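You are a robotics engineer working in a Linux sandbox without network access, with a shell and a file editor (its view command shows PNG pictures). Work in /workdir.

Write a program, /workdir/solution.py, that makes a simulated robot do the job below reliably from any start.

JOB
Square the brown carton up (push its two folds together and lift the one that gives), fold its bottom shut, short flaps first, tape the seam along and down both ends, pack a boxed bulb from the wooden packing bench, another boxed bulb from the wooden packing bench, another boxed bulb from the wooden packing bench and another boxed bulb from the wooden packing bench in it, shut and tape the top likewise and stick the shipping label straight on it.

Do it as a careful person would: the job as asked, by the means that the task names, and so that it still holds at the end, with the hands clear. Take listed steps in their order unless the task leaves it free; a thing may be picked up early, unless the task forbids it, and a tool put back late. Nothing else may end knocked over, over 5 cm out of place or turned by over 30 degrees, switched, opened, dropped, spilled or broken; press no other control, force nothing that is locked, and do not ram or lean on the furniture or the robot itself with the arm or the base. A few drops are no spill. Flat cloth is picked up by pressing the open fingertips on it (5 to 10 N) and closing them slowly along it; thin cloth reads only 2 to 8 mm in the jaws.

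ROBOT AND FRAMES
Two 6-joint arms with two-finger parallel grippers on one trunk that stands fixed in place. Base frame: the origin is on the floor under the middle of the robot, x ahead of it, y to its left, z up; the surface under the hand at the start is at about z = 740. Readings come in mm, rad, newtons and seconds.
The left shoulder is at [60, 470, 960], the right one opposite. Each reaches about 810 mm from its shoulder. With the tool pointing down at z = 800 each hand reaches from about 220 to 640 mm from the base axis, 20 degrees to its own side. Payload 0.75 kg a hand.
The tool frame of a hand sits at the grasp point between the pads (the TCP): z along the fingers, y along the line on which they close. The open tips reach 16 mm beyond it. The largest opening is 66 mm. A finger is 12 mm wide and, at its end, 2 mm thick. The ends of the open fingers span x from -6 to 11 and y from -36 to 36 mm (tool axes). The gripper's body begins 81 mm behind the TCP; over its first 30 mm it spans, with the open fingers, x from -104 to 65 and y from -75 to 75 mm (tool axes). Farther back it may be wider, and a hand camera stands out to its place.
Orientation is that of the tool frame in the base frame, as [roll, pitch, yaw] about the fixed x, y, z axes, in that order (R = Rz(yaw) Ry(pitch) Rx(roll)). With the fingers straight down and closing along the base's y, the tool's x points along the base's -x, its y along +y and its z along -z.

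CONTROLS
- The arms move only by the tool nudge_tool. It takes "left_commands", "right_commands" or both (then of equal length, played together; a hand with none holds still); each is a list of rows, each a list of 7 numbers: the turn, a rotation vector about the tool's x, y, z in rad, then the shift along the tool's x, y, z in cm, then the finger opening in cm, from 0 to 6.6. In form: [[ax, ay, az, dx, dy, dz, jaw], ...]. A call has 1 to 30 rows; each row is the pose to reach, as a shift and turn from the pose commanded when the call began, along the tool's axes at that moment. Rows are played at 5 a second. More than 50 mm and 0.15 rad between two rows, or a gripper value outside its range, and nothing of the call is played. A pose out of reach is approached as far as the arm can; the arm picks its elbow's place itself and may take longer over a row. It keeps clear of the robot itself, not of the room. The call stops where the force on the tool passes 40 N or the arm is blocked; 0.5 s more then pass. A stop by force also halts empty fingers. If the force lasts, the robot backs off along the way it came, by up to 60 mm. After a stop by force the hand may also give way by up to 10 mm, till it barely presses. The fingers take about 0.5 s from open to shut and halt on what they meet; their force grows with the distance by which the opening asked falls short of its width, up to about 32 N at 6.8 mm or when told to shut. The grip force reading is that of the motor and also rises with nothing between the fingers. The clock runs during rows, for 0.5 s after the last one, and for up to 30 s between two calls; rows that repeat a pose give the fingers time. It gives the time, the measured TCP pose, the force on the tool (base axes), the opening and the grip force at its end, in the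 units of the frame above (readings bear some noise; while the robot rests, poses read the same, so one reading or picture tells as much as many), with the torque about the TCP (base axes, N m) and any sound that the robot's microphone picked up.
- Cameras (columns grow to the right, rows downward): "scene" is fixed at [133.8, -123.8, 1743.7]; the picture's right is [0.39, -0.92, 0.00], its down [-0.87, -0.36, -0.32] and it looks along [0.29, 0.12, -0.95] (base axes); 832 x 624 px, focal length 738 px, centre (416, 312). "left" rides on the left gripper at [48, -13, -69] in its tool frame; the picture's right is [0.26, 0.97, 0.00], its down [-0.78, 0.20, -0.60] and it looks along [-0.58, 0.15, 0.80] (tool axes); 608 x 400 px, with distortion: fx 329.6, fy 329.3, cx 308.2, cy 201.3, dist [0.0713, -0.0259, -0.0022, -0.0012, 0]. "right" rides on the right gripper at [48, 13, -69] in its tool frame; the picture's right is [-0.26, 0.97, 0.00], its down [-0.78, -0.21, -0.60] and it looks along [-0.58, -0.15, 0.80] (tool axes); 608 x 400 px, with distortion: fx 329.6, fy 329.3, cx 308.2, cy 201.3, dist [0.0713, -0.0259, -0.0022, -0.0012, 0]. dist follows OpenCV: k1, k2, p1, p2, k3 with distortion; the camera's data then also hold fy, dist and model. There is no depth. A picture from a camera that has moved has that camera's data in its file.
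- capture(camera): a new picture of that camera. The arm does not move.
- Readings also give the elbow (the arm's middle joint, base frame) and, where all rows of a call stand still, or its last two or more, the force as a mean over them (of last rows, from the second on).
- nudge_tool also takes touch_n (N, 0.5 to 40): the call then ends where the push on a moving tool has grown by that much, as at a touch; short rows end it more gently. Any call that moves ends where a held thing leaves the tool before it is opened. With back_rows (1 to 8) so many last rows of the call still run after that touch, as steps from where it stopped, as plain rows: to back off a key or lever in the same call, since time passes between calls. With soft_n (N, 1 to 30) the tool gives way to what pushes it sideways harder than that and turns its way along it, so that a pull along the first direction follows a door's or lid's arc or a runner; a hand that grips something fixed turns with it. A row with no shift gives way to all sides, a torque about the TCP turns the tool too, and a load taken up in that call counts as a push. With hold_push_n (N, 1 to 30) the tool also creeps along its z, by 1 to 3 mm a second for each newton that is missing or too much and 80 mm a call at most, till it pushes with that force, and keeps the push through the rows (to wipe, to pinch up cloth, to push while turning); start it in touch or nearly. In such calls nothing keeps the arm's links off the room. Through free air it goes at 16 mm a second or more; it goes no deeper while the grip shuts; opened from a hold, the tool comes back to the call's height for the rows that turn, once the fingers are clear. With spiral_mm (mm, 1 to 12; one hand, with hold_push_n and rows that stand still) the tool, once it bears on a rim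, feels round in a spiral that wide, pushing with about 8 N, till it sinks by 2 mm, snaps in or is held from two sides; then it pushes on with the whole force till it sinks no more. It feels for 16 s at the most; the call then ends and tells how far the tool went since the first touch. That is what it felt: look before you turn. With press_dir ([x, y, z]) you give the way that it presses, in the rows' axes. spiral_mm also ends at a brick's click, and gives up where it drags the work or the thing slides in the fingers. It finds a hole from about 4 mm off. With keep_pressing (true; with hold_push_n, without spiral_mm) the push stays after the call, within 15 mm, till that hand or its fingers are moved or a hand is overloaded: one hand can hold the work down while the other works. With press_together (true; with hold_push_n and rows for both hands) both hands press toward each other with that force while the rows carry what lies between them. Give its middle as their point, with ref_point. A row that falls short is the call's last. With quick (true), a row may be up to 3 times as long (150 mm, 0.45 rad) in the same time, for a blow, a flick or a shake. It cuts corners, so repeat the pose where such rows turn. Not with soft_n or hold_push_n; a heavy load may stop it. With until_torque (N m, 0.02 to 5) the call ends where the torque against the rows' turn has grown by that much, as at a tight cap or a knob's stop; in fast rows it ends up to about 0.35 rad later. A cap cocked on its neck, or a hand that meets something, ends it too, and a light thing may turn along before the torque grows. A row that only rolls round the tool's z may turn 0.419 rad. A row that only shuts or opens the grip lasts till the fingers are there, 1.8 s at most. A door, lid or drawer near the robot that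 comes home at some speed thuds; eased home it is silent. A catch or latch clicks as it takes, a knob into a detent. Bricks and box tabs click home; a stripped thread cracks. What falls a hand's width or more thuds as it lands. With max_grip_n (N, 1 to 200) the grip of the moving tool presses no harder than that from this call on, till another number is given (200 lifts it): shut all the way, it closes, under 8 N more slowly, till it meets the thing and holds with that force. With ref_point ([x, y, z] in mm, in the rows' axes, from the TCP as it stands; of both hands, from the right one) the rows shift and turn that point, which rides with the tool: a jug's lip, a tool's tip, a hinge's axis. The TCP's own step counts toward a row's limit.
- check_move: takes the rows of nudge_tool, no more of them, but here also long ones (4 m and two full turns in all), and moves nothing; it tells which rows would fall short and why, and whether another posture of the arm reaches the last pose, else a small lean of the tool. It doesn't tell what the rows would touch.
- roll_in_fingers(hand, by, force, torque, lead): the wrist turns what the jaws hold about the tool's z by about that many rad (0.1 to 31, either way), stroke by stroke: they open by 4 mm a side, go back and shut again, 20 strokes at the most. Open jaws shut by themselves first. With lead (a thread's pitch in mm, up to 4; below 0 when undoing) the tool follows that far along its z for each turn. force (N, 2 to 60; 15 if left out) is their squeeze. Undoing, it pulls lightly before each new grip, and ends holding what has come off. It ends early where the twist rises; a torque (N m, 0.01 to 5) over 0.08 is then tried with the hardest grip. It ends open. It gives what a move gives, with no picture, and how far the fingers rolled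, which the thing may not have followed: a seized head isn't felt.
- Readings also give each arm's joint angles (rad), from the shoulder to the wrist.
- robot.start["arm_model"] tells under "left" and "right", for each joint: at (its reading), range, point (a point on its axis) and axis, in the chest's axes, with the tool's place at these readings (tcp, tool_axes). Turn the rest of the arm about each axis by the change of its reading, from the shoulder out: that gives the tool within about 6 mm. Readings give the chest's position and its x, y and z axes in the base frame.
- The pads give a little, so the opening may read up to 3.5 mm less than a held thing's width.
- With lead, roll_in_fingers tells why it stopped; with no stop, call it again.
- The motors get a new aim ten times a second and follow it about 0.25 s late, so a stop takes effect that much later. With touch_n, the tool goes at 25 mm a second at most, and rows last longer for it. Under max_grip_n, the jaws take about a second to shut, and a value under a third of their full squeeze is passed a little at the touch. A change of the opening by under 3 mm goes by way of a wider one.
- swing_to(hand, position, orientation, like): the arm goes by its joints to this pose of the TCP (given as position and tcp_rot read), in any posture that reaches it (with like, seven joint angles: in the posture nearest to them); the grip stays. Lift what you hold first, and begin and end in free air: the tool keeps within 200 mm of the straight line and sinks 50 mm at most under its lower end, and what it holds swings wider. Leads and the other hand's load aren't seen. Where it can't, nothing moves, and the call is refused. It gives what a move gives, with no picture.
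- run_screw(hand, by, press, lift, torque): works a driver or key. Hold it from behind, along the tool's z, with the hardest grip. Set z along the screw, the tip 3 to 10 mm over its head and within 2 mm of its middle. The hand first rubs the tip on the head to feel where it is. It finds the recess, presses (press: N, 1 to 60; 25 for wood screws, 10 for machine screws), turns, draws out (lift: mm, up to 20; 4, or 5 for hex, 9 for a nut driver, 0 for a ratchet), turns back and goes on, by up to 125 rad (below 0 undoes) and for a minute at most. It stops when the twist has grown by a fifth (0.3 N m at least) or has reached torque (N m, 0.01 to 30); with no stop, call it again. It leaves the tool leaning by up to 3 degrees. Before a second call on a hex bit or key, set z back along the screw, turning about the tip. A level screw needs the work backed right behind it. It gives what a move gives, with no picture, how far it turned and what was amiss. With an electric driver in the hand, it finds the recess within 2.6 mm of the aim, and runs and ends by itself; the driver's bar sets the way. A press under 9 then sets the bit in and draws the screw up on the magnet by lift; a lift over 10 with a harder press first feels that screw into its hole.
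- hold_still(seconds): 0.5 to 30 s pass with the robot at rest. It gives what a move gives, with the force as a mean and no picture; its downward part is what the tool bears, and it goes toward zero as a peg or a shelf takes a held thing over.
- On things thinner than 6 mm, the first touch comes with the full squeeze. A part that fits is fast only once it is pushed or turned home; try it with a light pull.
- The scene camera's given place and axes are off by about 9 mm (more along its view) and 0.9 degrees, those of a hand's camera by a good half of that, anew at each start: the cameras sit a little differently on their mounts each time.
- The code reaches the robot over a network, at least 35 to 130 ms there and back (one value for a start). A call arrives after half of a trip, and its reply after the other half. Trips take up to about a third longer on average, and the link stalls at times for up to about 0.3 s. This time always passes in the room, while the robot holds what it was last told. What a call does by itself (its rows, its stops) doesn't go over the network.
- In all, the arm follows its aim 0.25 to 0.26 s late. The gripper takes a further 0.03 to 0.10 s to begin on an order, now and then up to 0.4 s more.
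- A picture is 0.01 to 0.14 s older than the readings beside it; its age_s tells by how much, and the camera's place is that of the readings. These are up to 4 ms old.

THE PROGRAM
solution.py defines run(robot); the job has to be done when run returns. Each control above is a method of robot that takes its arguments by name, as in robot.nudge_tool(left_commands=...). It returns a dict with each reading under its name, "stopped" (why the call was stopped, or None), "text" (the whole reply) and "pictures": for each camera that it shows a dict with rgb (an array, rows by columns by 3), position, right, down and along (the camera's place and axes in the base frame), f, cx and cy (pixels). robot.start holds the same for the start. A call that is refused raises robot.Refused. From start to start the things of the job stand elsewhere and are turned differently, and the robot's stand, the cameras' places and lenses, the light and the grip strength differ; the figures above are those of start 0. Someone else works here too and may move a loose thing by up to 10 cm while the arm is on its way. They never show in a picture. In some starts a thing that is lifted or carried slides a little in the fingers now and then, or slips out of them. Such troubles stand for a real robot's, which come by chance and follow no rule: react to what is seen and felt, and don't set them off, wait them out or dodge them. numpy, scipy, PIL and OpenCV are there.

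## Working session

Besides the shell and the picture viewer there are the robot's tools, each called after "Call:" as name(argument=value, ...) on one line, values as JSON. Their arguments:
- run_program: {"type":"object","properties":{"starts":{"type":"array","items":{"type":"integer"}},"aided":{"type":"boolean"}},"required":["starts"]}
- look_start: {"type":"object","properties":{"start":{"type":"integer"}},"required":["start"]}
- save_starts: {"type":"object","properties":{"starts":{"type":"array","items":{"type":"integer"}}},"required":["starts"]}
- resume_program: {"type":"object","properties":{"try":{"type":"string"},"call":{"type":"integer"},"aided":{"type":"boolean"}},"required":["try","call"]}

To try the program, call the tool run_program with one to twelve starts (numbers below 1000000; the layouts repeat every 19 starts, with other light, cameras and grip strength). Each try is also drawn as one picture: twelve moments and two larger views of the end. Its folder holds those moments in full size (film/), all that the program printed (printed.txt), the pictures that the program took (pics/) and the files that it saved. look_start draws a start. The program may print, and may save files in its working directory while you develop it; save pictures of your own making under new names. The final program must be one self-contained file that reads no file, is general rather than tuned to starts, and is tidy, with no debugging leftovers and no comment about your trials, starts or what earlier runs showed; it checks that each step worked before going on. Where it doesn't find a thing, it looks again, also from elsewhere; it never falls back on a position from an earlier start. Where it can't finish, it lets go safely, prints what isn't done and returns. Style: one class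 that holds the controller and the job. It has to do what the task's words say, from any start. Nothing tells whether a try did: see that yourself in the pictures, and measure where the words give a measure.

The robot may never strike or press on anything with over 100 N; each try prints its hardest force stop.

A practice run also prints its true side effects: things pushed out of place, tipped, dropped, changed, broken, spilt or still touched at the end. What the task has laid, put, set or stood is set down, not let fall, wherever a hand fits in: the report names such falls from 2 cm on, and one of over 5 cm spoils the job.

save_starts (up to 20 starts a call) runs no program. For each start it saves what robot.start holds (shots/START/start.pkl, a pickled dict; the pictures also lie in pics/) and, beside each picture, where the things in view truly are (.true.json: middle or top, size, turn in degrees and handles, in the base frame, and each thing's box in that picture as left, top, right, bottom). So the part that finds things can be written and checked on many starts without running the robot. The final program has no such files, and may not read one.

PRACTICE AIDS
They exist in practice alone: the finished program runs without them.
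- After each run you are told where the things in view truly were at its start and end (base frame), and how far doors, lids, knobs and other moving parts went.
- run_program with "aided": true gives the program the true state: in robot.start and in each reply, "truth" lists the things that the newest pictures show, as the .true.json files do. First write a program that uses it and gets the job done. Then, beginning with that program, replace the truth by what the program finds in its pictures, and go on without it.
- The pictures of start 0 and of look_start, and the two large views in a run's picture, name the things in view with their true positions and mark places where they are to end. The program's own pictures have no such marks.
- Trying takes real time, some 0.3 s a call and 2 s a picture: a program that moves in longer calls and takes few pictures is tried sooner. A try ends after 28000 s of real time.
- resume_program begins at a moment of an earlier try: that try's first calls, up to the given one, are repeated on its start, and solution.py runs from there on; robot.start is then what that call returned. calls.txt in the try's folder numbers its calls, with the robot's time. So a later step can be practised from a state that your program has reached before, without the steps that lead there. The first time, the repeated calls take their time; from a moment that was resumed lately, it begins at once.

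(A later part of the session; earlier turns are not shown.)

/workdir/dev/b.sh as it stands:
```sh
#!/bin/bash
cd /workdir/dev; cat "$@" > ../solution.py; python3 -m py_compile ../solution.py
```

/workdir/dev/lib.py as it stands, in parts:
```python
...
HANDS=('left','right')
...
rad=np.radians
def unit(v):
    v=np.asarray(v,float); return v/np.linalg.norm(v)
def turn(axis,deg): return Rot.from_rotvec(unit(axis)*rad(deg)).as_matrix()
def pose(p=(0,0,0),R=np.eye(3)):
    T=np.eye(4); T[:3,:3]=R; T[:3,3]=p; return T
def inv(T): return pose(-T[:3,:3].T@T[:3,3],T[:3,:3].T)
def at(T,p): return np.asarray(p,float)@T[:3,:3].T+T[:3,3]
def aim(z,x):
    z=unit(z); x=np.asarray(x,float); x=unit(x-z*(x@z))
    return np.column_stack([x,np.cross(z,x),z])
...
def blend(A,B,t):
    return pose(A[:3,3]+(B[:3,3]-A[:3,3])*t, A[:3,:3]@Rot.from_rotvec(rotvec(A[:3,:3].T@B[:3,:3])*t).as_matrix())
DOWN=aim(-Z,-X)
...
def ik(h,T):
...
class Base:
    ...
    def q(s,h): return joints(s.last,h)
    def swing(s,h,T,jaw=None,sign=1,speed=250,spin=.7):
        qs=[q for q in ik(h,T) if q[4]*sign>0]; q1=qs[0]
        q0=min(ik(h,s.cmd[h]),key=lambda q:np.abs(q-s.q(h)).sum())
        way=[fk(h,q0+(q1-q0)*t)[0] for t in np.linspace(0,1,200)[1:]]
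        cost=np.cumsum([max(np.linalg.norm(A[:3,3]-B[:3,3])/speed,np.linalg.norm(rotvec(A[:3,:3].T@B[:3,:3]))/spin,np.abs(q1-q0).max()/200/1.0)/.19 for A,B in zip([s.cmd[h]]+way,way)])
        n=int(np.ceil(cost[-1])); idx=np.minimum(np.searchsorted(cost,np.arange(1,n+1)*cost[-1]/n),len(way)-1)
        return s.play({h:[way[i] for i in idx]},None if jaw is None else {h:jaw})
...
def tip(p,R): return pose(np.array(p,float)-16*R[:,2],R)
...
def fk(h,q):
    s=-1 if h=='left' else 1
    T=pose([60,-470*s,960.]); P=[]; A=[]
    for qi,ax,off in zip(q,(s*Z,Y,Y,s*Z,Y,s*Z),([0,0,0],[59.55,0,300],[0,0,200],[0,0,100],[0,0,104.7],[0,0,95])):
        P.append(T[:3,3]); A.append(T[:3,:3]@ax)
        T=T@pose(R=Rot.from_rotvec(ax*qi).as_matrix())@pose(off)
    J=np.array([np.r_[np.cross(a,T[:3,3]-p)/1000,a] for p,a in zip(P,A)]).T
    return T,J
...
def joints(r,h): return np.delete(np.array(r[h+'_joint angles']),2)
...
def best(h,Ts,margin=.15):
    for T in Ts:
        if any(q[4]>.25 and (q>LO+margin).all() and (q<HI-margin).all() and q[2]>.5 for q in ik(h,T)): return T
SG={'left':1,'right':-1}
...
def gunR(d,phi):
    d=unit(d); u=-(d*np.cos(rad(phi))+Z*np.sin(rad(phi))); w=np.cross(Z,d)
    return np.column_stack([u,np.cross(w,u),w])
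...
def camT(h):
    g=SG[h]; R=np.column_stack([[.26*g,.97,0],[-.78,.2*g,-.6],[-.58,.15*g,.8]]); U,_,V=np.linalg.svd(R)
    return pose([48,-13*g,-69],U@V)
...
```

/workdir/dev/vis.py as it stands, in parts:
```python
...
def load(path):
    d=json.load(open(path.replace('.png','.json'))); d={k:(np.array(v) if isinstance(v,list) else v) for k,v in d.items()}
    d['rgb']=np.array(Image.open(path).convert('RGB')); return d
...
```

Call:
resume_program(try="046_start10", call=146, aided=true)

```text
start 10: the program ran to its end; ended at 308 s after 17 calls; force stops 0; side effects: tape gun is still touched; picture: runs/048_start10/film.png
truly, at the start (base frame, mm): brown carton middle [390.0, -40.0, 742.0], turned -90.0 degrees; boxed bulb middle [467.0, 173.0, 764.0], turned 148.0 degrees; brown carton inside top [340.0, -40.0, 823.0], turned -90.0 degrees; boxed bulb middle [309.0, 265.0, 764.0], turned -4.0 degrees; boxed bulb middle [435.0, 264.0, 764.0], turned 5.0 degrees; boxed bulb middle [303.0, 170.0, 764.0], turned 3.0 degrees; shipping label middle [575.0, 215.0, 815.0], turned -90.0 degrees; brown carton left bottom flap middle [298.0, 0.0, 748.0], turned to 0.0 degrees (shut 90.0, open 0.0); brown carton front bottom flap middle [294.0, -40.0, 742.0], turned to 0.0 degrees (shut 90.0, open 0.0); label feeder middle [601.0, 215.0, 777.0], turned -90.0 degrees; brown carton left wall middle [390.0, 0.0, 748.0], turned to 2.0 degrees (shut 90.0, open 0.0); brown carton back bottom flap middle [294.0, -200.0, 751.0], turned to 0.0 degrees (shut 90.0, open 0.0); brown carton back wall middle [390.0, -200.0, 751.0], turned to 178.0 degrees (shut 90.0, open 0.0); brown carton left top flap middle [482.0, 0.0, 748.0], turned to 0.0 degrees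 (shut 90.0, open 0.0); brown carton front top flap middle [486.0, -40.0, 742.0], turned to 0.0 degrees (shut 90.0, open 0.0); brown carton back top flap middle [486.0, -200.0, 751.0], turned to 0.0 degrees (shut 90.0, open 0.0)
truly, at the end (base frame, mm): brown carton middle [297.0, 6.0, 876.0], turned -93.0 degrees; boxed bulb middle [275.0, 376.0, 764.0], turned 88.0 degrees; brown carton inside top [378.0, 1.0, 926.0], turned -93.0 degrees; boxed bulb middle [420.0, 376.0, 764.0], turned 89.0 degrees; boxed bulb middle [491.0, 377.0, 764.0], turned -94.0 degrees; boxed bulb middle [348.0, 374.0, 764.0], turned 89.0 degrees; shipping label middle [575.0, 215.0, 815.0], turned -90.0 degrees; red tape gun middle [397.0, -295.0, 1146.0], turned 97.0 degrees; brown carton left wall middle [385.0, 123.0, 876.0], turned to 89.9 degrees (shut 90.0, open 0.0); brown carton left bottom flap middle [383.0, 82.0, 928.0], turned to 89.9 degrees (shut 90.0, open 0.0); brown carton left top flap middle [385.0, 122.0, 784.0], turned to 0.9 degrees (shut 90.0, open 0.0); brown carton front bottom flap middle [337.0, 3.0, 932.0], turned to 90.2 degrees (shut 90.0, open 0.0); brown carton back bottom flap middle [419.0, -1.0, 932.0], turned to 90.2 degrees (shut 90.0, open 0.0); brown carton back wall middle [460.0, -3.0, 876.0], turned to 90.1 degrees (shut 90.0, open 0.0); label feeder middle [601.0, 215.0, 777.0], turned -90.0 degrees; brown carton front top flap middle [297.0, 6.0, 780.0], turned to 1.1 degrees (shut 90.0, open 0.0)
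truly, parts that move: brown carton left bottom flap turns from 90 (shut) to 0 (open) degrees: 0 at the start, 0 to 89.9 on the way, 89.9 at the end; brown carton front bottom flap turns from 90 (shut) to 0 (open) degrees: 0 at the start, 0 to 90.2 on the way, 90.2 at the end; brown carton left wall turns from 90 (shut) to 0 (open) degrees: 2 at the start, 2 to 89.9 on the way, 89.9 at the end; brown carton back bottom flap turns from 90 (shut) to 0 (open) degrees: 0 at the start, 0 to 90.2 on the way, 90.2 at the end; brown carton back wall turns from 90 (shut) to 0 (open) degrees: 178 at the start, 90.1 to 178 on the way, 90.1 at the end; brown carton left top flap turns from 90 (shut) to 0 (open) degrees: 0 at the start, 0 to 0.9 on the way, 0.9 at the end; brown carton front top flap turns from 90 (shut) to 0 (open) degrees: 0 at the start, 0 to 1.1 on the way, 1.1 at the end; brown carton back top flap turns from 90 (shut) to 0 (open) degrees: 0 at the start, 0 to 0 on the way, 0 at the end
```

```bash
cd /workdir; cat runs/048*/log.txt; dev/m.py last 3 .75 250,180,750,500 all
```

```text
t291.4 l p[326 305 975] e[-2 2 -2] F[2 -0 -1] j66.0
   T: bbf=90 carton[297, 6, 876] y-93 t90 fbf=90 gun[398, 50, 1052] y94 t89 label[575, 215, 815] y-90 t0 lbf=90 ltf=1 lw=90 rbf=90
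   T: gun[398, 51, 1052] y94 t89
t293.1 r p[403 50 1124] e[1 -5 -5] F[-4 -6 -7] j21.8
   T: gun[399, 70, 1052] y94 t89
   roller [404. 181. 968.]
t294.6 r p[405 55 1096] e[3 -2 -10] F[3 6 3] j21.8
   T: gun[401, 73, 1025] y94 t89
   roller [406. 185. 941.]
t296.1 r p[404 56 1097] e[1 -6 1] F[-3 -6 -3] j21.8
   T: gun[401, 74, 1025] y93 t89
   roller [406. 184. 940.]
t298.8 r p[403 32 1119] e[1 1 -23] F[3 6 -3] j21.8
   T: gun[399, 62, 1052] y93 t88
   roller [403. 185. 985.]
t301.4 r p[405 -53 1174] e[3 1 -17] F[3 4 -2] j21.8
   T: gun[401, -22, 1108] y93 t88
   >> heard: snap
   roller [ 405.  102. 1044.]
   T: gun[400, -22, 1108] y93 t88
t304.4 r p[404 -181 1202] e[3 -2 -11] F[4 4 -2] j21.8
   T: gun[398, -160, 1132] y94 t88
   roller [ 404.  -50. 1048.]
t307.4 r p[404 -304 1219] e[2 -5 -13] F[2 1 -3] j21.8
   T: ftf=1 gun[397, -294, 1146] y97 t88
   roller [ 402. -201. 1044.]
   T: gun[397, -295, 1146] y97 t88
(1368, 1200)
```

View /tmp/m.png

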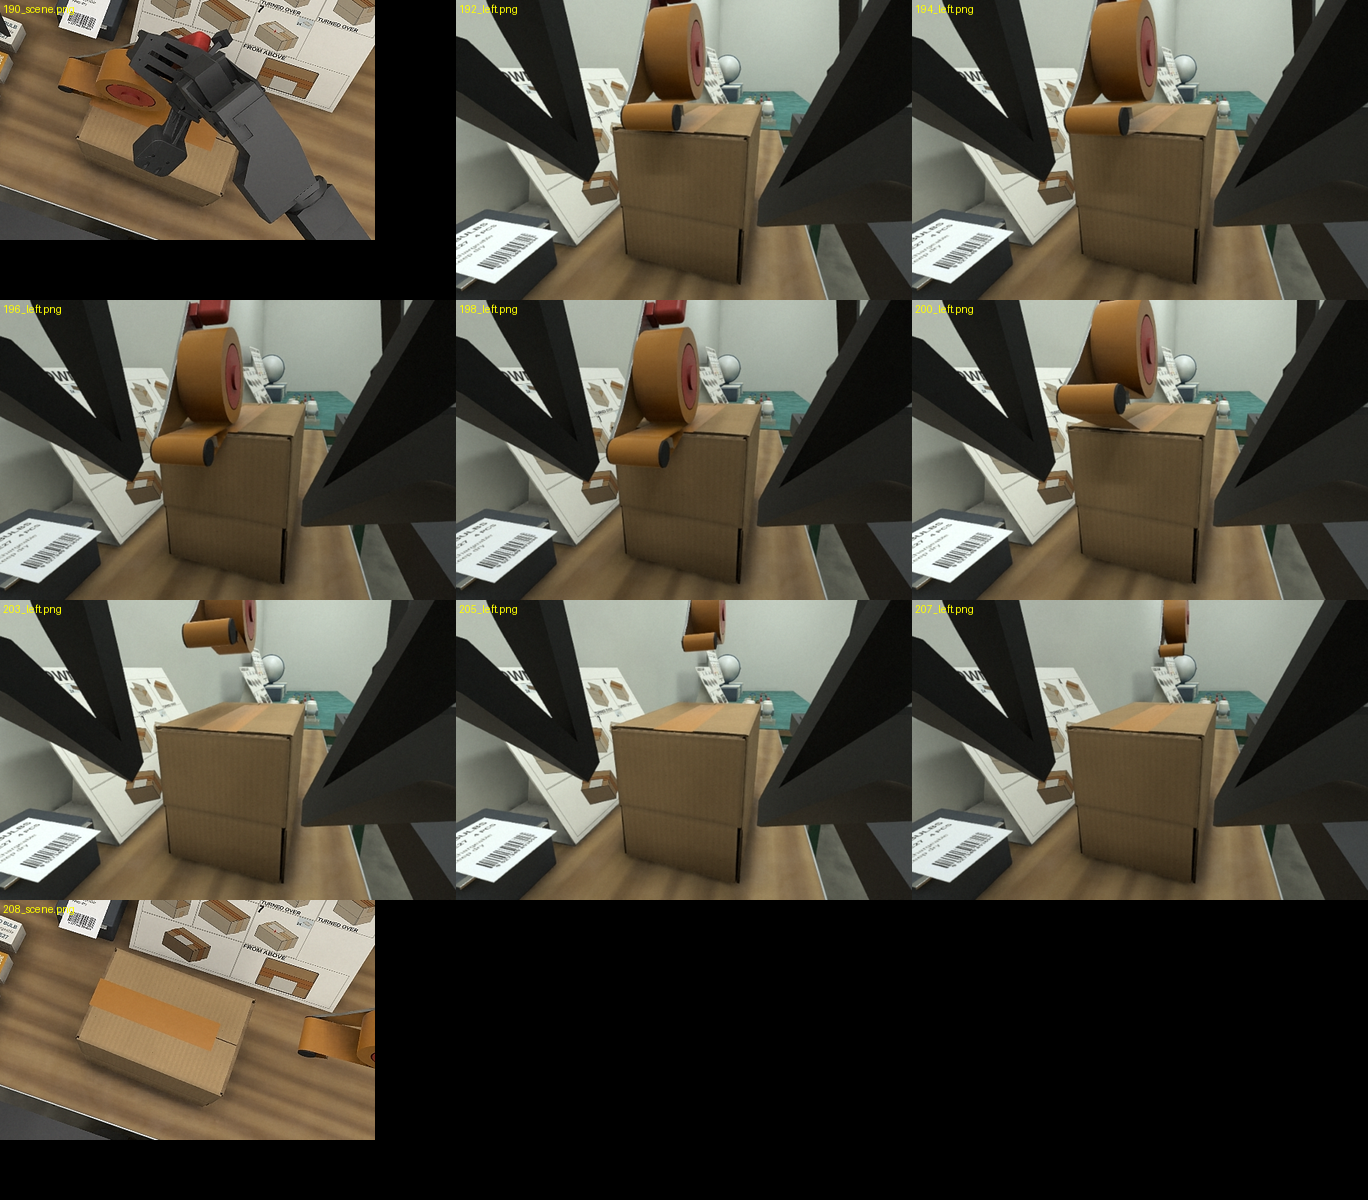

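```bash
cd /workdir/dev; cat > /tmp/k.py <<'E'
exec(open('/workdir/dev/lib.py').read())
def H(beta,back,flip): return pose([-back,34,0],turn(Y,-beta)@DOWN@turn(Z,180*flip))
def path(c,top,al,p1,p2):
    d=turn(Z,al)@Y; out=[]
    for s_,z,phi in [(-150,-50,p1),(-135,-50,p1),(-135,15,p1),(-90,12,p1)]+[(-90+t*210,12,p1+(p2-p1)*t) for t in (.2,.4,.6,.8,1)]+[(135,0,p2),(135,-50,p2),(160,-50,p2)]:
        out.append(pose(np.r_[c,top]+d*s_+Z*z,gunR(d,phi)))
    return out
def score(c,top,al,p1,p2,flip,fam,beta=63,back=180):
    Q=[]; dm=0
    for G in path(c,top,al,p1,p2):
        T=G@H(beta,back,flip); q=[q for q in ik('right',T) if q[4]*fam>0]
        if not q: return None
        Q.append(q[0]); dm=max(dm,np.linalg.norm(T[:3,3]-199.7*T[:3,2]-[60,-470,960]))
    Q=np.array(Q)
    if np.abs(np.diff(Q,axis=0)).max()>1.2: return None
    return dm,Q
for p1,p2 in ((100,45),(90,50),(90,60)):
  for al in (0,20,30,40,50,60,75,90):
    bestv=None
    for y in range(0,-330,-20):
        for x in (360,):
            for flip in (0,1):
                r=score([x,y],936,al,p1,p2,flip,1)
                if r and r[0]<592: bestv=(x,y,flip,round(r[0]),r[1].min(0),r[1].max(0)); break
            if bestv: break
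        if bestv: break
    print(p1,p2,al,bestv)
E
python3 /tmp/k.py
```

```text
100 45 0 None
100 45 20 (360, -260, 1, 587, array([-0.17, -0.3 ,  0.7 , -0.9 ,  1.13, -0.59]), array([1.42, 0.77, 1.88, 0.41, 2.02, 0.7 ]))
100 45 30 (360, -220, 1, 580, array([-0.02, -0.21,  0.79, -0.9 ,  1.15, -0.61]), array([1.52, 0.72, 1.74, 0.41, 1.94, 0.67]))
100 45 40 (360, -160, 1, 588, array([ 0.16, -0.05,  0.68, -0.91,  1.18, -0.58]), array([1.61, 0.77, 1.55, 0.4 , 1.89, 0.58]))
100 45 50 (360, -120, 1, 575, array([ 0.28,  0.05,  0.84, -0.9 ,  1.27, -0.61]), array([1.68, 0.67, 1.35, 0.41, 1.77, 0.55]))
100 45 60 (360, -120, 1, 587, array([ 0.31,  0.03,  0.69, -0.89,  1.23, -0.7 ]), array([1.75, 0.52, 1.43, 0.44, 1.66, 0.59]))
100 45 75 None
100 45 90 None
90 50 0 None
90 50 20 (360, -260, 1, 576, array([ 0.02, -0.3 ,  0.83, -0.83,  1.05, -0.38]), array([1.4 , 0.65, 1.92, 0.17, 1.95, 0.75]))
90 50 30 (360, -200, 1, 588, array([ 0.21, -0.16,  0.69, -0.85,  1.05, -0.37]), array([1.5 , 0.73, 1.78, 0.16, 1.93, 0.66]))
90 50 40 (360, -160, 1, 579, array([ 0.31, -0.06,  0.79, -0.84,  1.08, -0.44]), array([1.58, 0.66, 1.62, 0.2 , 1.83, 0.62]))
90 50 50 (360, -100, 1, 586, array([ 0.44,  0.11,  0.71, -0.84,  1.14, -0.47]), array([1.64, 0.69, 1.37, 0.21, 1.77, 0.52]))
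90 50 60 (360, -60, 1, 586, array([ 0.52,  0.21,  0.71, -0.82,  1.26, -0.54]), array([1.69, 0.59, 1.16, 0.24, 1.63, 0.47]))
90 50 75 (360, -160, 1, 589, array([ 0.37, -0.24,  0.67, -0.86,  1.1 , -0.94]), array([1.8 , 0.51, 1.96, 0.38, 1.66, 0.58]))
90 50 90 (360, -300, 1, 590, array([ 0.16, -0.96,  0.66, -0.82,  1.1 , -1.37]), array([2.25, 0.51, 2.53, 0.48, 1.85, 0.53]))
90 60 0 (360, -300, 1, 585, array([-0.07, -0.5 ,  0.72, -0.72,  1.07, -0.08]), array([1.16, 0.64, 2.09, 0.03, 2.  , 0.89]))
90 60 20 (360, -220, 1, 585, array([ 0.16, -0.26,  0.72, -0.72,  1.03, -0.21]), array([1.36, 0.63, 1.9 , 0.1 , 1.9 , 0.77]))
90 60 30 (360, -180, 1, 582, array([ 0.27, -0.14,  0.75, -0.72,  1.04, -0.3 ]), array([1.44, 0.61, 1.76, 0.13, 1.83, 0.7 ]))
90 60 40 (360, -140, 1, 578, array([ 0.36, -0.01,  0.81, -0.7 ,  1.08, -0.39]), array([1.51, 0.57, 1.59, 0.17, 1.75, 0.62]))
90 60 50 (360, -80, 1, 588, array([ 0.49,  0.16,  0.68, -0.69,  1.15, -0.42]), array([1.56, 0.62, 1.32, 0.19, 1.71, 0.5 ]))
90 60 60 (360, -60, 1, 586, array([ 0.52,  0.21,  0.71, -0.67,  1.26, -0.54]), array([1.6 , 0.48, 1.16, 0.24, 1.54, 0.45]))
90 60 75 (360, -160, 1, 589, array([ 0.37, -0.24,  0.67, -0.68,  1.1 , -0.94]), array([1.64, 0.51, 1.94, 0.38, 1.66, 0.42]))
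90 60 90 (360, -300, 1, 590, array([ 0.16, -0.99,  0.66, -0.55,  1.13, -1.37]), array([1.69, 0.51, 2.43, 0.48, 1.85, 0.04]))
```

```bash
cd /workdir/dev; python3 - <<'E'
import json,pickle,glob
import numpy as np
t=json.load(open('/workdir/shots/3/pics/000_left.true.json'))
for x in t['things'][:4]: print(x)
rec=pickle.load(open('/workdir/runs/048_start10/rec.pkl','rb')); print(rec[0][1]['truth'][0]); print([k for k in rec[0][1]])
for k in range(19):
    T={}
    for c in ('scene','left','right'):
        for x in json.load(open(f'/workdir/shots/{k}/pics/000_{c}.true.json'))['things']: T[x['name']]=x
    print(k,*[(n.split()[-1],[int(v) for v in T[n]['centre'][:2]],int(T[n]['yaw'])) for n in ('red tape gun','carton leaflet','label feeder','brown carton') if n in T], np.round(json.load(open(f'/workdir/shots/{k}/pics/000_scene.json'))['position']))
E
```

```text
{'name': 'brown carton', 'centre': [435.0, -98.0, 742.0], 'size': [240.0, 111.0, 4.0], 'yaw': -97.0, 'tilt': 0, 'foot_top_z': [740.0, 743.0]}
{'name': 'boxed bulb', 'centre': [343.0, 114.0, 764.0], 'size': [88.0, 48.0, 48.0], 'yaw': -3.0, 'tilt': 0, 'foot_top_z': [740.0, 788.0]}
{'name': 'brown carton inside', 'top': [386.0, -91.0, 823.0], 'size': [228.0, 148.0], 'yaw': -97.0}
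{'name': 'boxed bulb', 'centre': [484.0, 110.0, 764.0], 'size': [88.0, 48.0, 48.0], 'yaw': -158.0, 'tilt': 0, 'foot_top_z': [740.0, 788.0], 'box': [-10, -7, 76, 33]}
{'name': 'brown carton', 'centre': [297.0, 6.0, 876.0], 'size': [240.0, 111.0, 4.0], 'yaw': -93.0, 'tilt': 90, 'foot_top_z': [821.0, 932.0]}
['stopped', 'text', 'time', 'left_position', 'left_tcp_rot', 'left_ft_force', 'left_moment', 'left_opening', 'left_gripper_force', 'left_joint angles', 'left_elbow', 'right_position', 'right_tcp_rot', 'right_ft_force', 'right_moment', 'right_opening', 'right_gripper_force', 'right_joint angles', 'right_elbow', "left joints allow a turn about the tool's z of", 'chest position', 'chest axes', 'stops so far', 'truth']
0 ('leaflet', [642, -190], -90) ('feeder', [601, 115], -90) [ 134. -124. 1744.]
1 ('leaflet', [692, -240], -90) ('carton', [443, -229], -88) [  48. -159. 1718.]
2 ('feeder', [634, 73], -104) ('carton', [418, -231], -100) [ 169. -278. 1744.]
3 ('feeder', [688, 197], -77) ('carton', [435, -98], -97) [  78.  -82. 1712.]
4 ('leaflet', [642, -190], -90) ('carton', [390, -140], -90) [   4. -111. 2047.]
5 ('leaflet', [692, -140], -90) ('carton', [429, -100], -107) [  95.  -95. 1751.]
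6 ('carton', [376, -199], -84) [  76. -787. 1411.]
7 ('leaflet', [647, -188], -90) ('carton', [390, -126], -103) [ 146. -207. 1741.]
8 ('leaflet', [694, -125], -90) ('carton', [385, -109], -82) [ 164.  -59. 1719.]
9 ('feeder', [615, 141], -89) ('carton', [405, -106], -78) [ 137.   86. 1695.]
10 ('feeder', [601, 215], -90) ('carton', [390, -40], -90) [ 153.   -8. 1748.]
11 ('feeder', [671, 212], -98) ('carton', [364, -122], -74) [ -42.  -35. 2079.]
12 ('feeder', [655, 134], -91) ('carton', [361, -160], -74) [ 184.   -2. 1735.]
13 ('leaflet', [692, -153], -92) ('carton', [390, -117], -80) [ 149.   -8. 1782.]
14 ('feeder', [651, 165], -90) ('carton', [440, -90], -90) [-1.000e+00 -3.010e+02  2.028e+03]
15 ('feeder', [601, 115], -90) ('carton', [390, -140], -90) [-114. -150. 2005.]
16 ('feeder', [655, 109], -67) ('carton', [416, -228], -80) [   27. -1046.  1697.]
17 ('carton', [402, -194], -99) [ 195. -409. 1716.]
18 ('feeder', [601, 115], -90) ('carton', [390, -140], -90) [ 128. -127. 1737.]
```

```bash
cd /workdir/dev; cat > /tmp/k.py <<'E'
exec(open('/workdir/dev/lib.py').read())
def H(beta=63,back=180): return pose([-back,34,0],turn(Y,-beta)@DOWN@turn(Z,180))
def show(name,h,Ts):
    for fam in (1,-1):
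        Q=[[q for q in ik(h,T) if q[4]*fam>0] for T in Ts]
        if all(Q):
            Q=np.array([q[0] for q in Q]); d=max(np.linalg.norm(T[:3,3]-199.7*T[:3,2]-[60,470*SG[h],960]) for T in Ts)
            print(name,h,fam,'reach',round(d),'jump',np.abs(np.diff(Q,axis=0)).max().round(2) if len(Q)>1 else 0,Q.min(0),Q.max(0))
        else: print(name,h,fam,'none',[int(bool(q)) for q in Q])
for c,al in (((365,-180),40),((365,-170),45),((365,-150),50)):
  print('=====',c,al)
  for top in (936,):
    B=pose([*c,top],turn(Z,al)); d=B[:3,1]
    for p1,p2 in ((100,38),):
        P=[(-160,-50,p1),(-135,-50,p1),(-135,15,p1),(-90,12,p1)]+[(-90+t*210,12,p1+(p2-p1)*t) for t in (.2,.4,.6,.8,1)]+[(135,0,p2),(135,-50,p2),(160,-50,p2)]
        show('gun','right',[pose(at(B,[0,s_,z]),gunR(d,phi))@H() for s_,z,phi in P])
    for up in (1,-1):
      for h in HANDS:
        Ts=[]
        for t in np.linspace(0,1,8):
            C=blend(pose([389,-8,top]),B,t); sg=SG[h]
            Ts.append(C@tip([0,sg*122,-35],aim([0,-sg*np.cos(rad(35)),-np.sin(rad(35))],up*Z)))
        show(f'carry{up}',h,Ts)
      show(f'hold{up}','left',[B@tip([0,70,z],aim([0,-1,-1],up*Z)) for z in (80,0)])
E
python3 /tmp/k.py | grep -v -- '-1 none'
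```

```text
===== (365, -180) 40
gun right 1 reach 582 jump 0.37 [ 0.09 -0.08  0.76 -0.99  1.2  -0.65] [1.63 0.79 1.54 0.42 1.9  0.59]
carry1 left 1 reach 441 jump 5.19 [ 0.5   0.27  1.71 -2.89  0.12 -1.42] [1.31 0.48 2.07 2.3  0.83 1.09]
carry1 left -1 reach 441 jump 5.33 [ 0.5   0.27  1.71 -1.79 -0.83 -2.42] [ 1.31  0.48  2.07  1.68 -0.12  2.92]
carry1 right 1 reach 505 jump 0.14 [0.12 0.31 1.37 0.77 0.85 0.86] [0.46 0.67 2.01 1.34 1.71 1.06]
carry1 right -1 reach 505 jump 0.14 [ 0.12  0.31  1.37 -2.37 -1.71 -2.28] [ 0.46  0.67  2.01 -1.8  -0.85 -2.08]
hold1 left 1 reach 547 jump 0.21 [ 1.25  0.55  1.08 -0.48  0.59 -2.61] [ 1.25  0.6   1.26 -0.37  0.8  -2.46]
hold1 left -1 reach 547 jump 0.21 [ 1.25  0.55  1.08  2.66 -0.8   0.53] [ 1.25  0.6   1.26  2.77 -0.59  0.68]
carry-1 left 1 reach 441 jump 5.33 [ 0.5   0.27  1.71 -2.89  0.12 -2.42] [1.31 0.48 2.07 2.3  0.83 2.92]
carry-1 left -1 reach 441 jump 1.09 [ 0.5   0.27  1.71 -1.79 -0.83 -1.42] [ 1.31  0.48  2.07  1.68 -0.12  1.09]
carry-1 right 1 reach 505 jump 0.14 [ 0.12  0.31  1.37  0.77  0.85 -2.28] [ 0.46  0.67  2.01  1.34  1.71 -2.08]
carry-1 right -1 reach 505 jump 0.14 [ 0.12  0.31  1.37 -2.37 -1.71  0.86] [ 0.46  0.67  2.01 -1.8  -0.85  1.06]
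hold-1 left 1 reach 547 jump 0.21 [ 1.25  0.55  1.08 -0.48  0.59  0.53] [ 1.25  0.6   1.26 -0.37  0.8   0.68]
hold-1 left -1 reach 547 jump 0.21 [ 1.25  0.55  1.08  2.66 -0.8  -2.61] [ 1.25  0.6   1.26  2.77 -0.59 -2.46]
===== (365, -170) 45
gun right 1 reach 564 jump 0.37 [ 0.13 -0.05  0.94 -0.98  1.24 -0.68] [1.68 0.69 1.49 0.43 1.83 0.61]
carry1 left 1 reach 444 jump 5.01 [ 0.5   0.25  1.69 -2.38  0.17 -1.4 ] [1.36 0.49 2.1  2.64 0.83 1.09]
carry1 left -1 reach 444 jump 5.17 [ 0.5   0.25  1.69 -1.79 -0.83 -2.7 ] [ 1.36  0.49  2.1   1.74 -0.17  2.47]
carry1 right 1 reach 528 jump 0.15 [0.17 0.31 1.22 0.75 0.85 0.88] [0.46 0.74 2.01 1.34 1.79 1.06]
carry1 right -1 reach 528 jump 0.15 [ 0.17  0.31  1.22 -2.39 -1.79 -2.26] [ 0.46  0.74  2.01 -1.8  -0.85 -2.08]
hold1 left 1 reach 546 jump 0.2 [ 1.27  0.54  1.09 -0.59  0.64 -2.46] [ 1.27  0.6   1.27 -0.46  0.84 -2.29]
hold1 left -1 reach 546 jump 0.2 [ 1.27  0.54  1.09  2.55 -0.84  0.68] [ 1.27  0.6   1.27  2.68 -0.64  0.85]
carry-1 left 1 reach 444 jump 5.17 [ 0.5   0.25  1.69 -2.38  0.17 -2.7 ] [1.36 0.49 2.1  2.64 0.83 2.47]
carry-1 left -1 reach 444 jump 1.27 [ 0.5   0.25  1.69 -1.79 -0.83 -1.4 ] [ 1.36  0.49  2.1   1.74 -0.17  1.09]
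carry-1 right 1 reach 528 jump 0.15 [ 0.17  0.31  1.22  0.75  0.85 -2.26] [ 0.46  0.74  2.01  1.34  1.79 -2.08]
carry-1 right -1 reach 528 jump 0.15 [ 0.17  0.31  1.22 -2.39 -1.79  0.88] [ 0.46  0.74  2.01 -1.8  -0.85  1.06]
hold-1 left 1 reach 546 jump 0.2 [ 1.27  0.54  1.09 -0.59  0.64  0.68] [ 1.27  0.6   1.27 -0.46  0.84  0.85]
hold-1 left -1 reach 546 jump 0.2 [ 1.27  0.54  1.09  2.55 -0.84 -2.46] [ 1.27  0.6   1.27  2.68 -0.64 -2.29]
===== (365, -150) 50
gun right 1 reach 555 jump 0.36 [ 0.19 -0.02  1.02 -0.98  1.25 -0.69] [1.72 0.65 1.45 0.43 1.77 0.6 ]
carry1 left 1 reach 440 jump 5.16 [ 0.5   0.22  1.71 -2.15  0.17 -1.35] [1.39 0.48 2.14 3.01 0.83 1.09]
carry1 left -1 reach 440 jump 5.33 [ 0.5   0.22  1.71 -1.79 -0.83 -3.03] [ 1.39  0.48  2.14  1.76 -0.17  2.3 ]
carry1 right 1 reach 553 jump 0.17 [0.23 0.31 1.04 0.76 0.85 0.93] [0.46 0.84 2.01 1.34 1.87 1.06]
hold1 left 1 reach 538 jump 0.19 [ 1.3   0.5   1.15 -0.68  0.68 -2.32] [ 1.3   0.56  1.32 -0.55  0.87 -2.13]
hold1 left -1 reach 538 jump 0.19 [ 1.3   0.5   1.15  2.46 -0.87  0.82] [ 1.3   0.56  1.32  2.6  -0.68  1.01]
carry-1 left 1 reach 440 jump 5.33 [ 0.5   0.22  1.71 -2.15  0.17 -3.03] [1.39 0.48 2.14 3.01 0.83 2.3 ]
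carry-1 left -1 reach 440 jump 1.13 [ 0.5   0.22  1.71 -1.79 -0.83 -1.35] [ 1.39  0.48  2.14  1.76 -0.17  1.09]
carry-1 right 1 reach 553 jump 0.17 [ 0.23  0.31  1.04  0.76  0.85 -2.21] [ 0.46  0.84  2.01  1.34  1.87 -2.08]
hold-1 left 1 reach 538 jump 0.19 [ 1.3   0.5   1.15 -0.68  0.68  0.82] [ 1.3   0.56  1.32 -0.55  0.87  1.01]
hold-1 left -1 reach 538 jump 0.19 [ 1.3   0.5   1.15  2.46 -0.87 -2.32] [ 1.3   0.56  1.32  2.6  -0.68 -2.13]
```

```bash
cd /workdir/dev; cat > /tmp/k.py <<'E'
exec(open('/workdir/dev/lib.py').read())
import pickle,glob
def feats(h,q):
    # gravity torque per unit mass hung at elbow, wrist, tcp
    s=-1 if h=='left' else 1
    T=pose([60,-470*s,960.]); P=[]; A=[]; Rs=[]
    for qi,ax,off in zip(q,(s*Z,Y,Y,s*Z,Y,s*Z),([0,0,0],[59.55,0,300],[0,0,200],[0,0,100],[0,0,104.7],[0,0,95])):
        P.append(T[:3,3]); A.append(T[:3,:3]@ax); T=T@pose(R=Rot.from_rotvec(ax*qi).as_matrix())@pose(off)
    pts=[(P[2],2),(P[4],4),(T[:3,3],6),(T[:3,3]+100*T[:3,0],6)]
    return np.array([[ (np.cross(p-P[j],-Z)@A[j]/1000 if j<n else 0) for p,n in pts] for j in range(6)])
for st in ('start10','start0'):
 for h in HANDS:
    D=[]
    for f in sorted(glob.glob(f'/workdir/runs/*{st}/rec.pkl')):
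        rec=pickle.load(open(f,'rb')); prev=None
        for cmd,r in rec:
            if r['stopped'] or 'out of reach' in r['text']: break
            q=joints(r,h); qs=ik(h,cmd[h])
            T=pose(r[h+'_position'],Rot.from_euler('xyz',r[h+'_tcp_rot']).as_matrix()); qm=ik(h,T)
            if not qs or not qm: continue
            qc=min(qs,key=lambda a:np.abs(a-q).sum()); qm=min(qm,key=lambda a:np.abs(a-q).sum())
            tau=fk(h,qm)[1].T@np.r_[r[h+'_ft_force'],r[h+'_moment']]
            if prev is not None and abs(q[4])>.35 and np.abs(qc-prev).max()>.01: D.append((qc-prev,qm-qc,tau,feats(h,qm),q-qm,r[h+'_opening']>60 and np.linalg.norm(r[h+'_ft_force'])<6))
            prev=qc
    if len(D)<20: continue
    d,e,tau,G,off,free=(np.array(x) for x in zip(*D)); print(st,h,len(D),'q-ik',np.median(off,0)*1000,off.std(0)*1000)
    for j in range(6):
        A=np.c_[tau[:,j],np.ones(len(e)),G[:,j]]; w=np.ones(len(e))
        for _ in range(8):
            c=np.linalg.lstsq(A*w[:,None],e[:,j]*w,rcond=None)[0]; res=e[:,j]-A@c; w=1/np.sqrt(1+(res/.002)**2)
        m=free&(np.abs(d[:,j])>.05)
        print(j,'kp',round(1/c[0]),'c',c[1:]*1000,'res',np.percentile(np.abs(res),[50,90])*1000,'fric',[np.median(tau[m&(d[:,j]*g>0),j]).round(2) for g in (1,-1)])
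E
python3 /tmp/k.py
```

```text
start10 left 190 q-ik [-0.06 -0.12  0.03  0.71  0.41 -1.28] [0.67 0.74 1.04 1.56 1.23 1.79]
0 kp 70 c [7.59 0.   0.   0.   0.  ] res [ 4.9  13.46] fric [np.float64(0.12), np.float64(-0.31)]
1 kp 303 c [ 14.74 -27.54   8.86  -5.08 -34.54] res [ 5.84 18.18] fric [np.float64(-0.4), np.float64(0.34)]
2 kp 227 c [ 12.86  -0.     3.36 -31.58  40.6 ] res [ 4.61 16.32] fric [np.float64(-0.6), np.float64(0.36)]
3 kp 97 c [   2.63    0.     -0.   -164.79  182.54] res [ 6.05 22.94] fric [np.float64(-0.08), np.float64(0.08)]
4 kp 202 c [ -3.03  -0.     0.   -23.37  22.68] res [ 5.16 13.61] fric [np.float64(-0.3), np.float64(-0.07)]
5 kp 14 c [  5.49   0.     0.     0.   119.48] res [ 9.1  32.26] fric [np.float64(0.01), np.float64(-0.0)]
start10 right 289 q-ik [-0.15  0.02  0.16  0.28  0.19 -1.1 ] [0.75 0.82 1.01 1.38 1.19 1.42]
0 kp 86 c [-4.37  0.    0.    0.    0.  ] res [ 5.55 18.81] fric [np.float64(0.28), np.float64(-0.22)]
1 kp 339 c [  40.65   67.11  -15.35 -109.56  -12.25] res [ 8.11 24.51] fric [np.float64(-0.55), np.float64(0.26)]
2 kp 199 c [-18.12   0.    53.12  30.41  30.27] res [ 4.64 15.34] fric [np.float64(-0.57), np.float64(0.44)]
3 kp 97 c [  12.66   -0.     -0.   -157.61   71.43] res [ 7.08 17.9 ] fric [np.float64(0.11), np.float64(0.06)]
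4 kp 256 c [  -0.36    0.      0.   -102.16   18.72] res [ 4.68 12.91] fric [np.float64(0.11), np.float64(0.13)]
5 kp 9 c [ -14.47    0.      0.     -0.   -132.81] res [ 8.38 22.87] fric [np.float64(-0.01), np.float64(0.01)]
```

```bash
cd /workdir/dev; cat > e11.py <<'E'
def go(robot):
    s=Base(robot); out=[]
    s.log=lambda t:None
    rng=np.random.default_rng(1)
    def sync(h,T):
        s.last=robot.swing_to(hand=h,position=[float(v) for v in T[:3,3]],orientation=[float(v) for v in Rot.from_matrix(T[:3,:3]).as_euler('xyz')]); s.cmd[h]=T
    park={h:pose([300,410*SG[h],1000],DOWN) for h in HANDS}
    for h in HANDS: sync(h,park[h])
    r=robot.capture(camera='scene'); out.append(('scene',None,r))
    tr=[t for t in r['truth'] if t['name']=='brown carton left wall'][0]; c=np.array(tr['centre'])
    for h in HANDS:
        n=0
        while n<14:
            eye=np.array([rng.uniform(250,480),c[1]+SG[h]*rng.uniform(-50,380),rng.uniform(1000,1150)]); tgt=c+[rng.uniform(-30,60),rng.uniform(0,120),0]
            z=unit(tgt-eye); T=pose(eye,aim(z,np.cross(Z,z))@turn(Z,rng.uniform(-180,180)))@inv(camT(h))
            if best(h,[T],.3) is None or T[2,3]<960 or T[0,3]>500 or T[2,2]>-.35: continue
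            q0=s.q(h); q1=[q for q in ik(h,T) if q[4]>0][0]
            if min(fk(h,q0+(q1-q0)*t)[0][2,3] for t in np.linspace(0,1,10))<930 or max(fk(h,q0+(q1-q0)*t)[0][0,3] for t in np.linspace(0,1,10))>520: continue
            s.swing(h,T,speed=240,spin=.7); n+=1
            r=robot.capture(camera=h); r['pictures'][h].pop('rgb'); out.append((h,(q0,T),r))
        s.swing(h,park[h])
    for _,_,r in out[:1]: r['pictures']['scene'].pop('rgb')
    pickle.dump(out,open('id.pkl','wb'))
E
./b.sh lib.py e11.py
```

```text
(no output)
```

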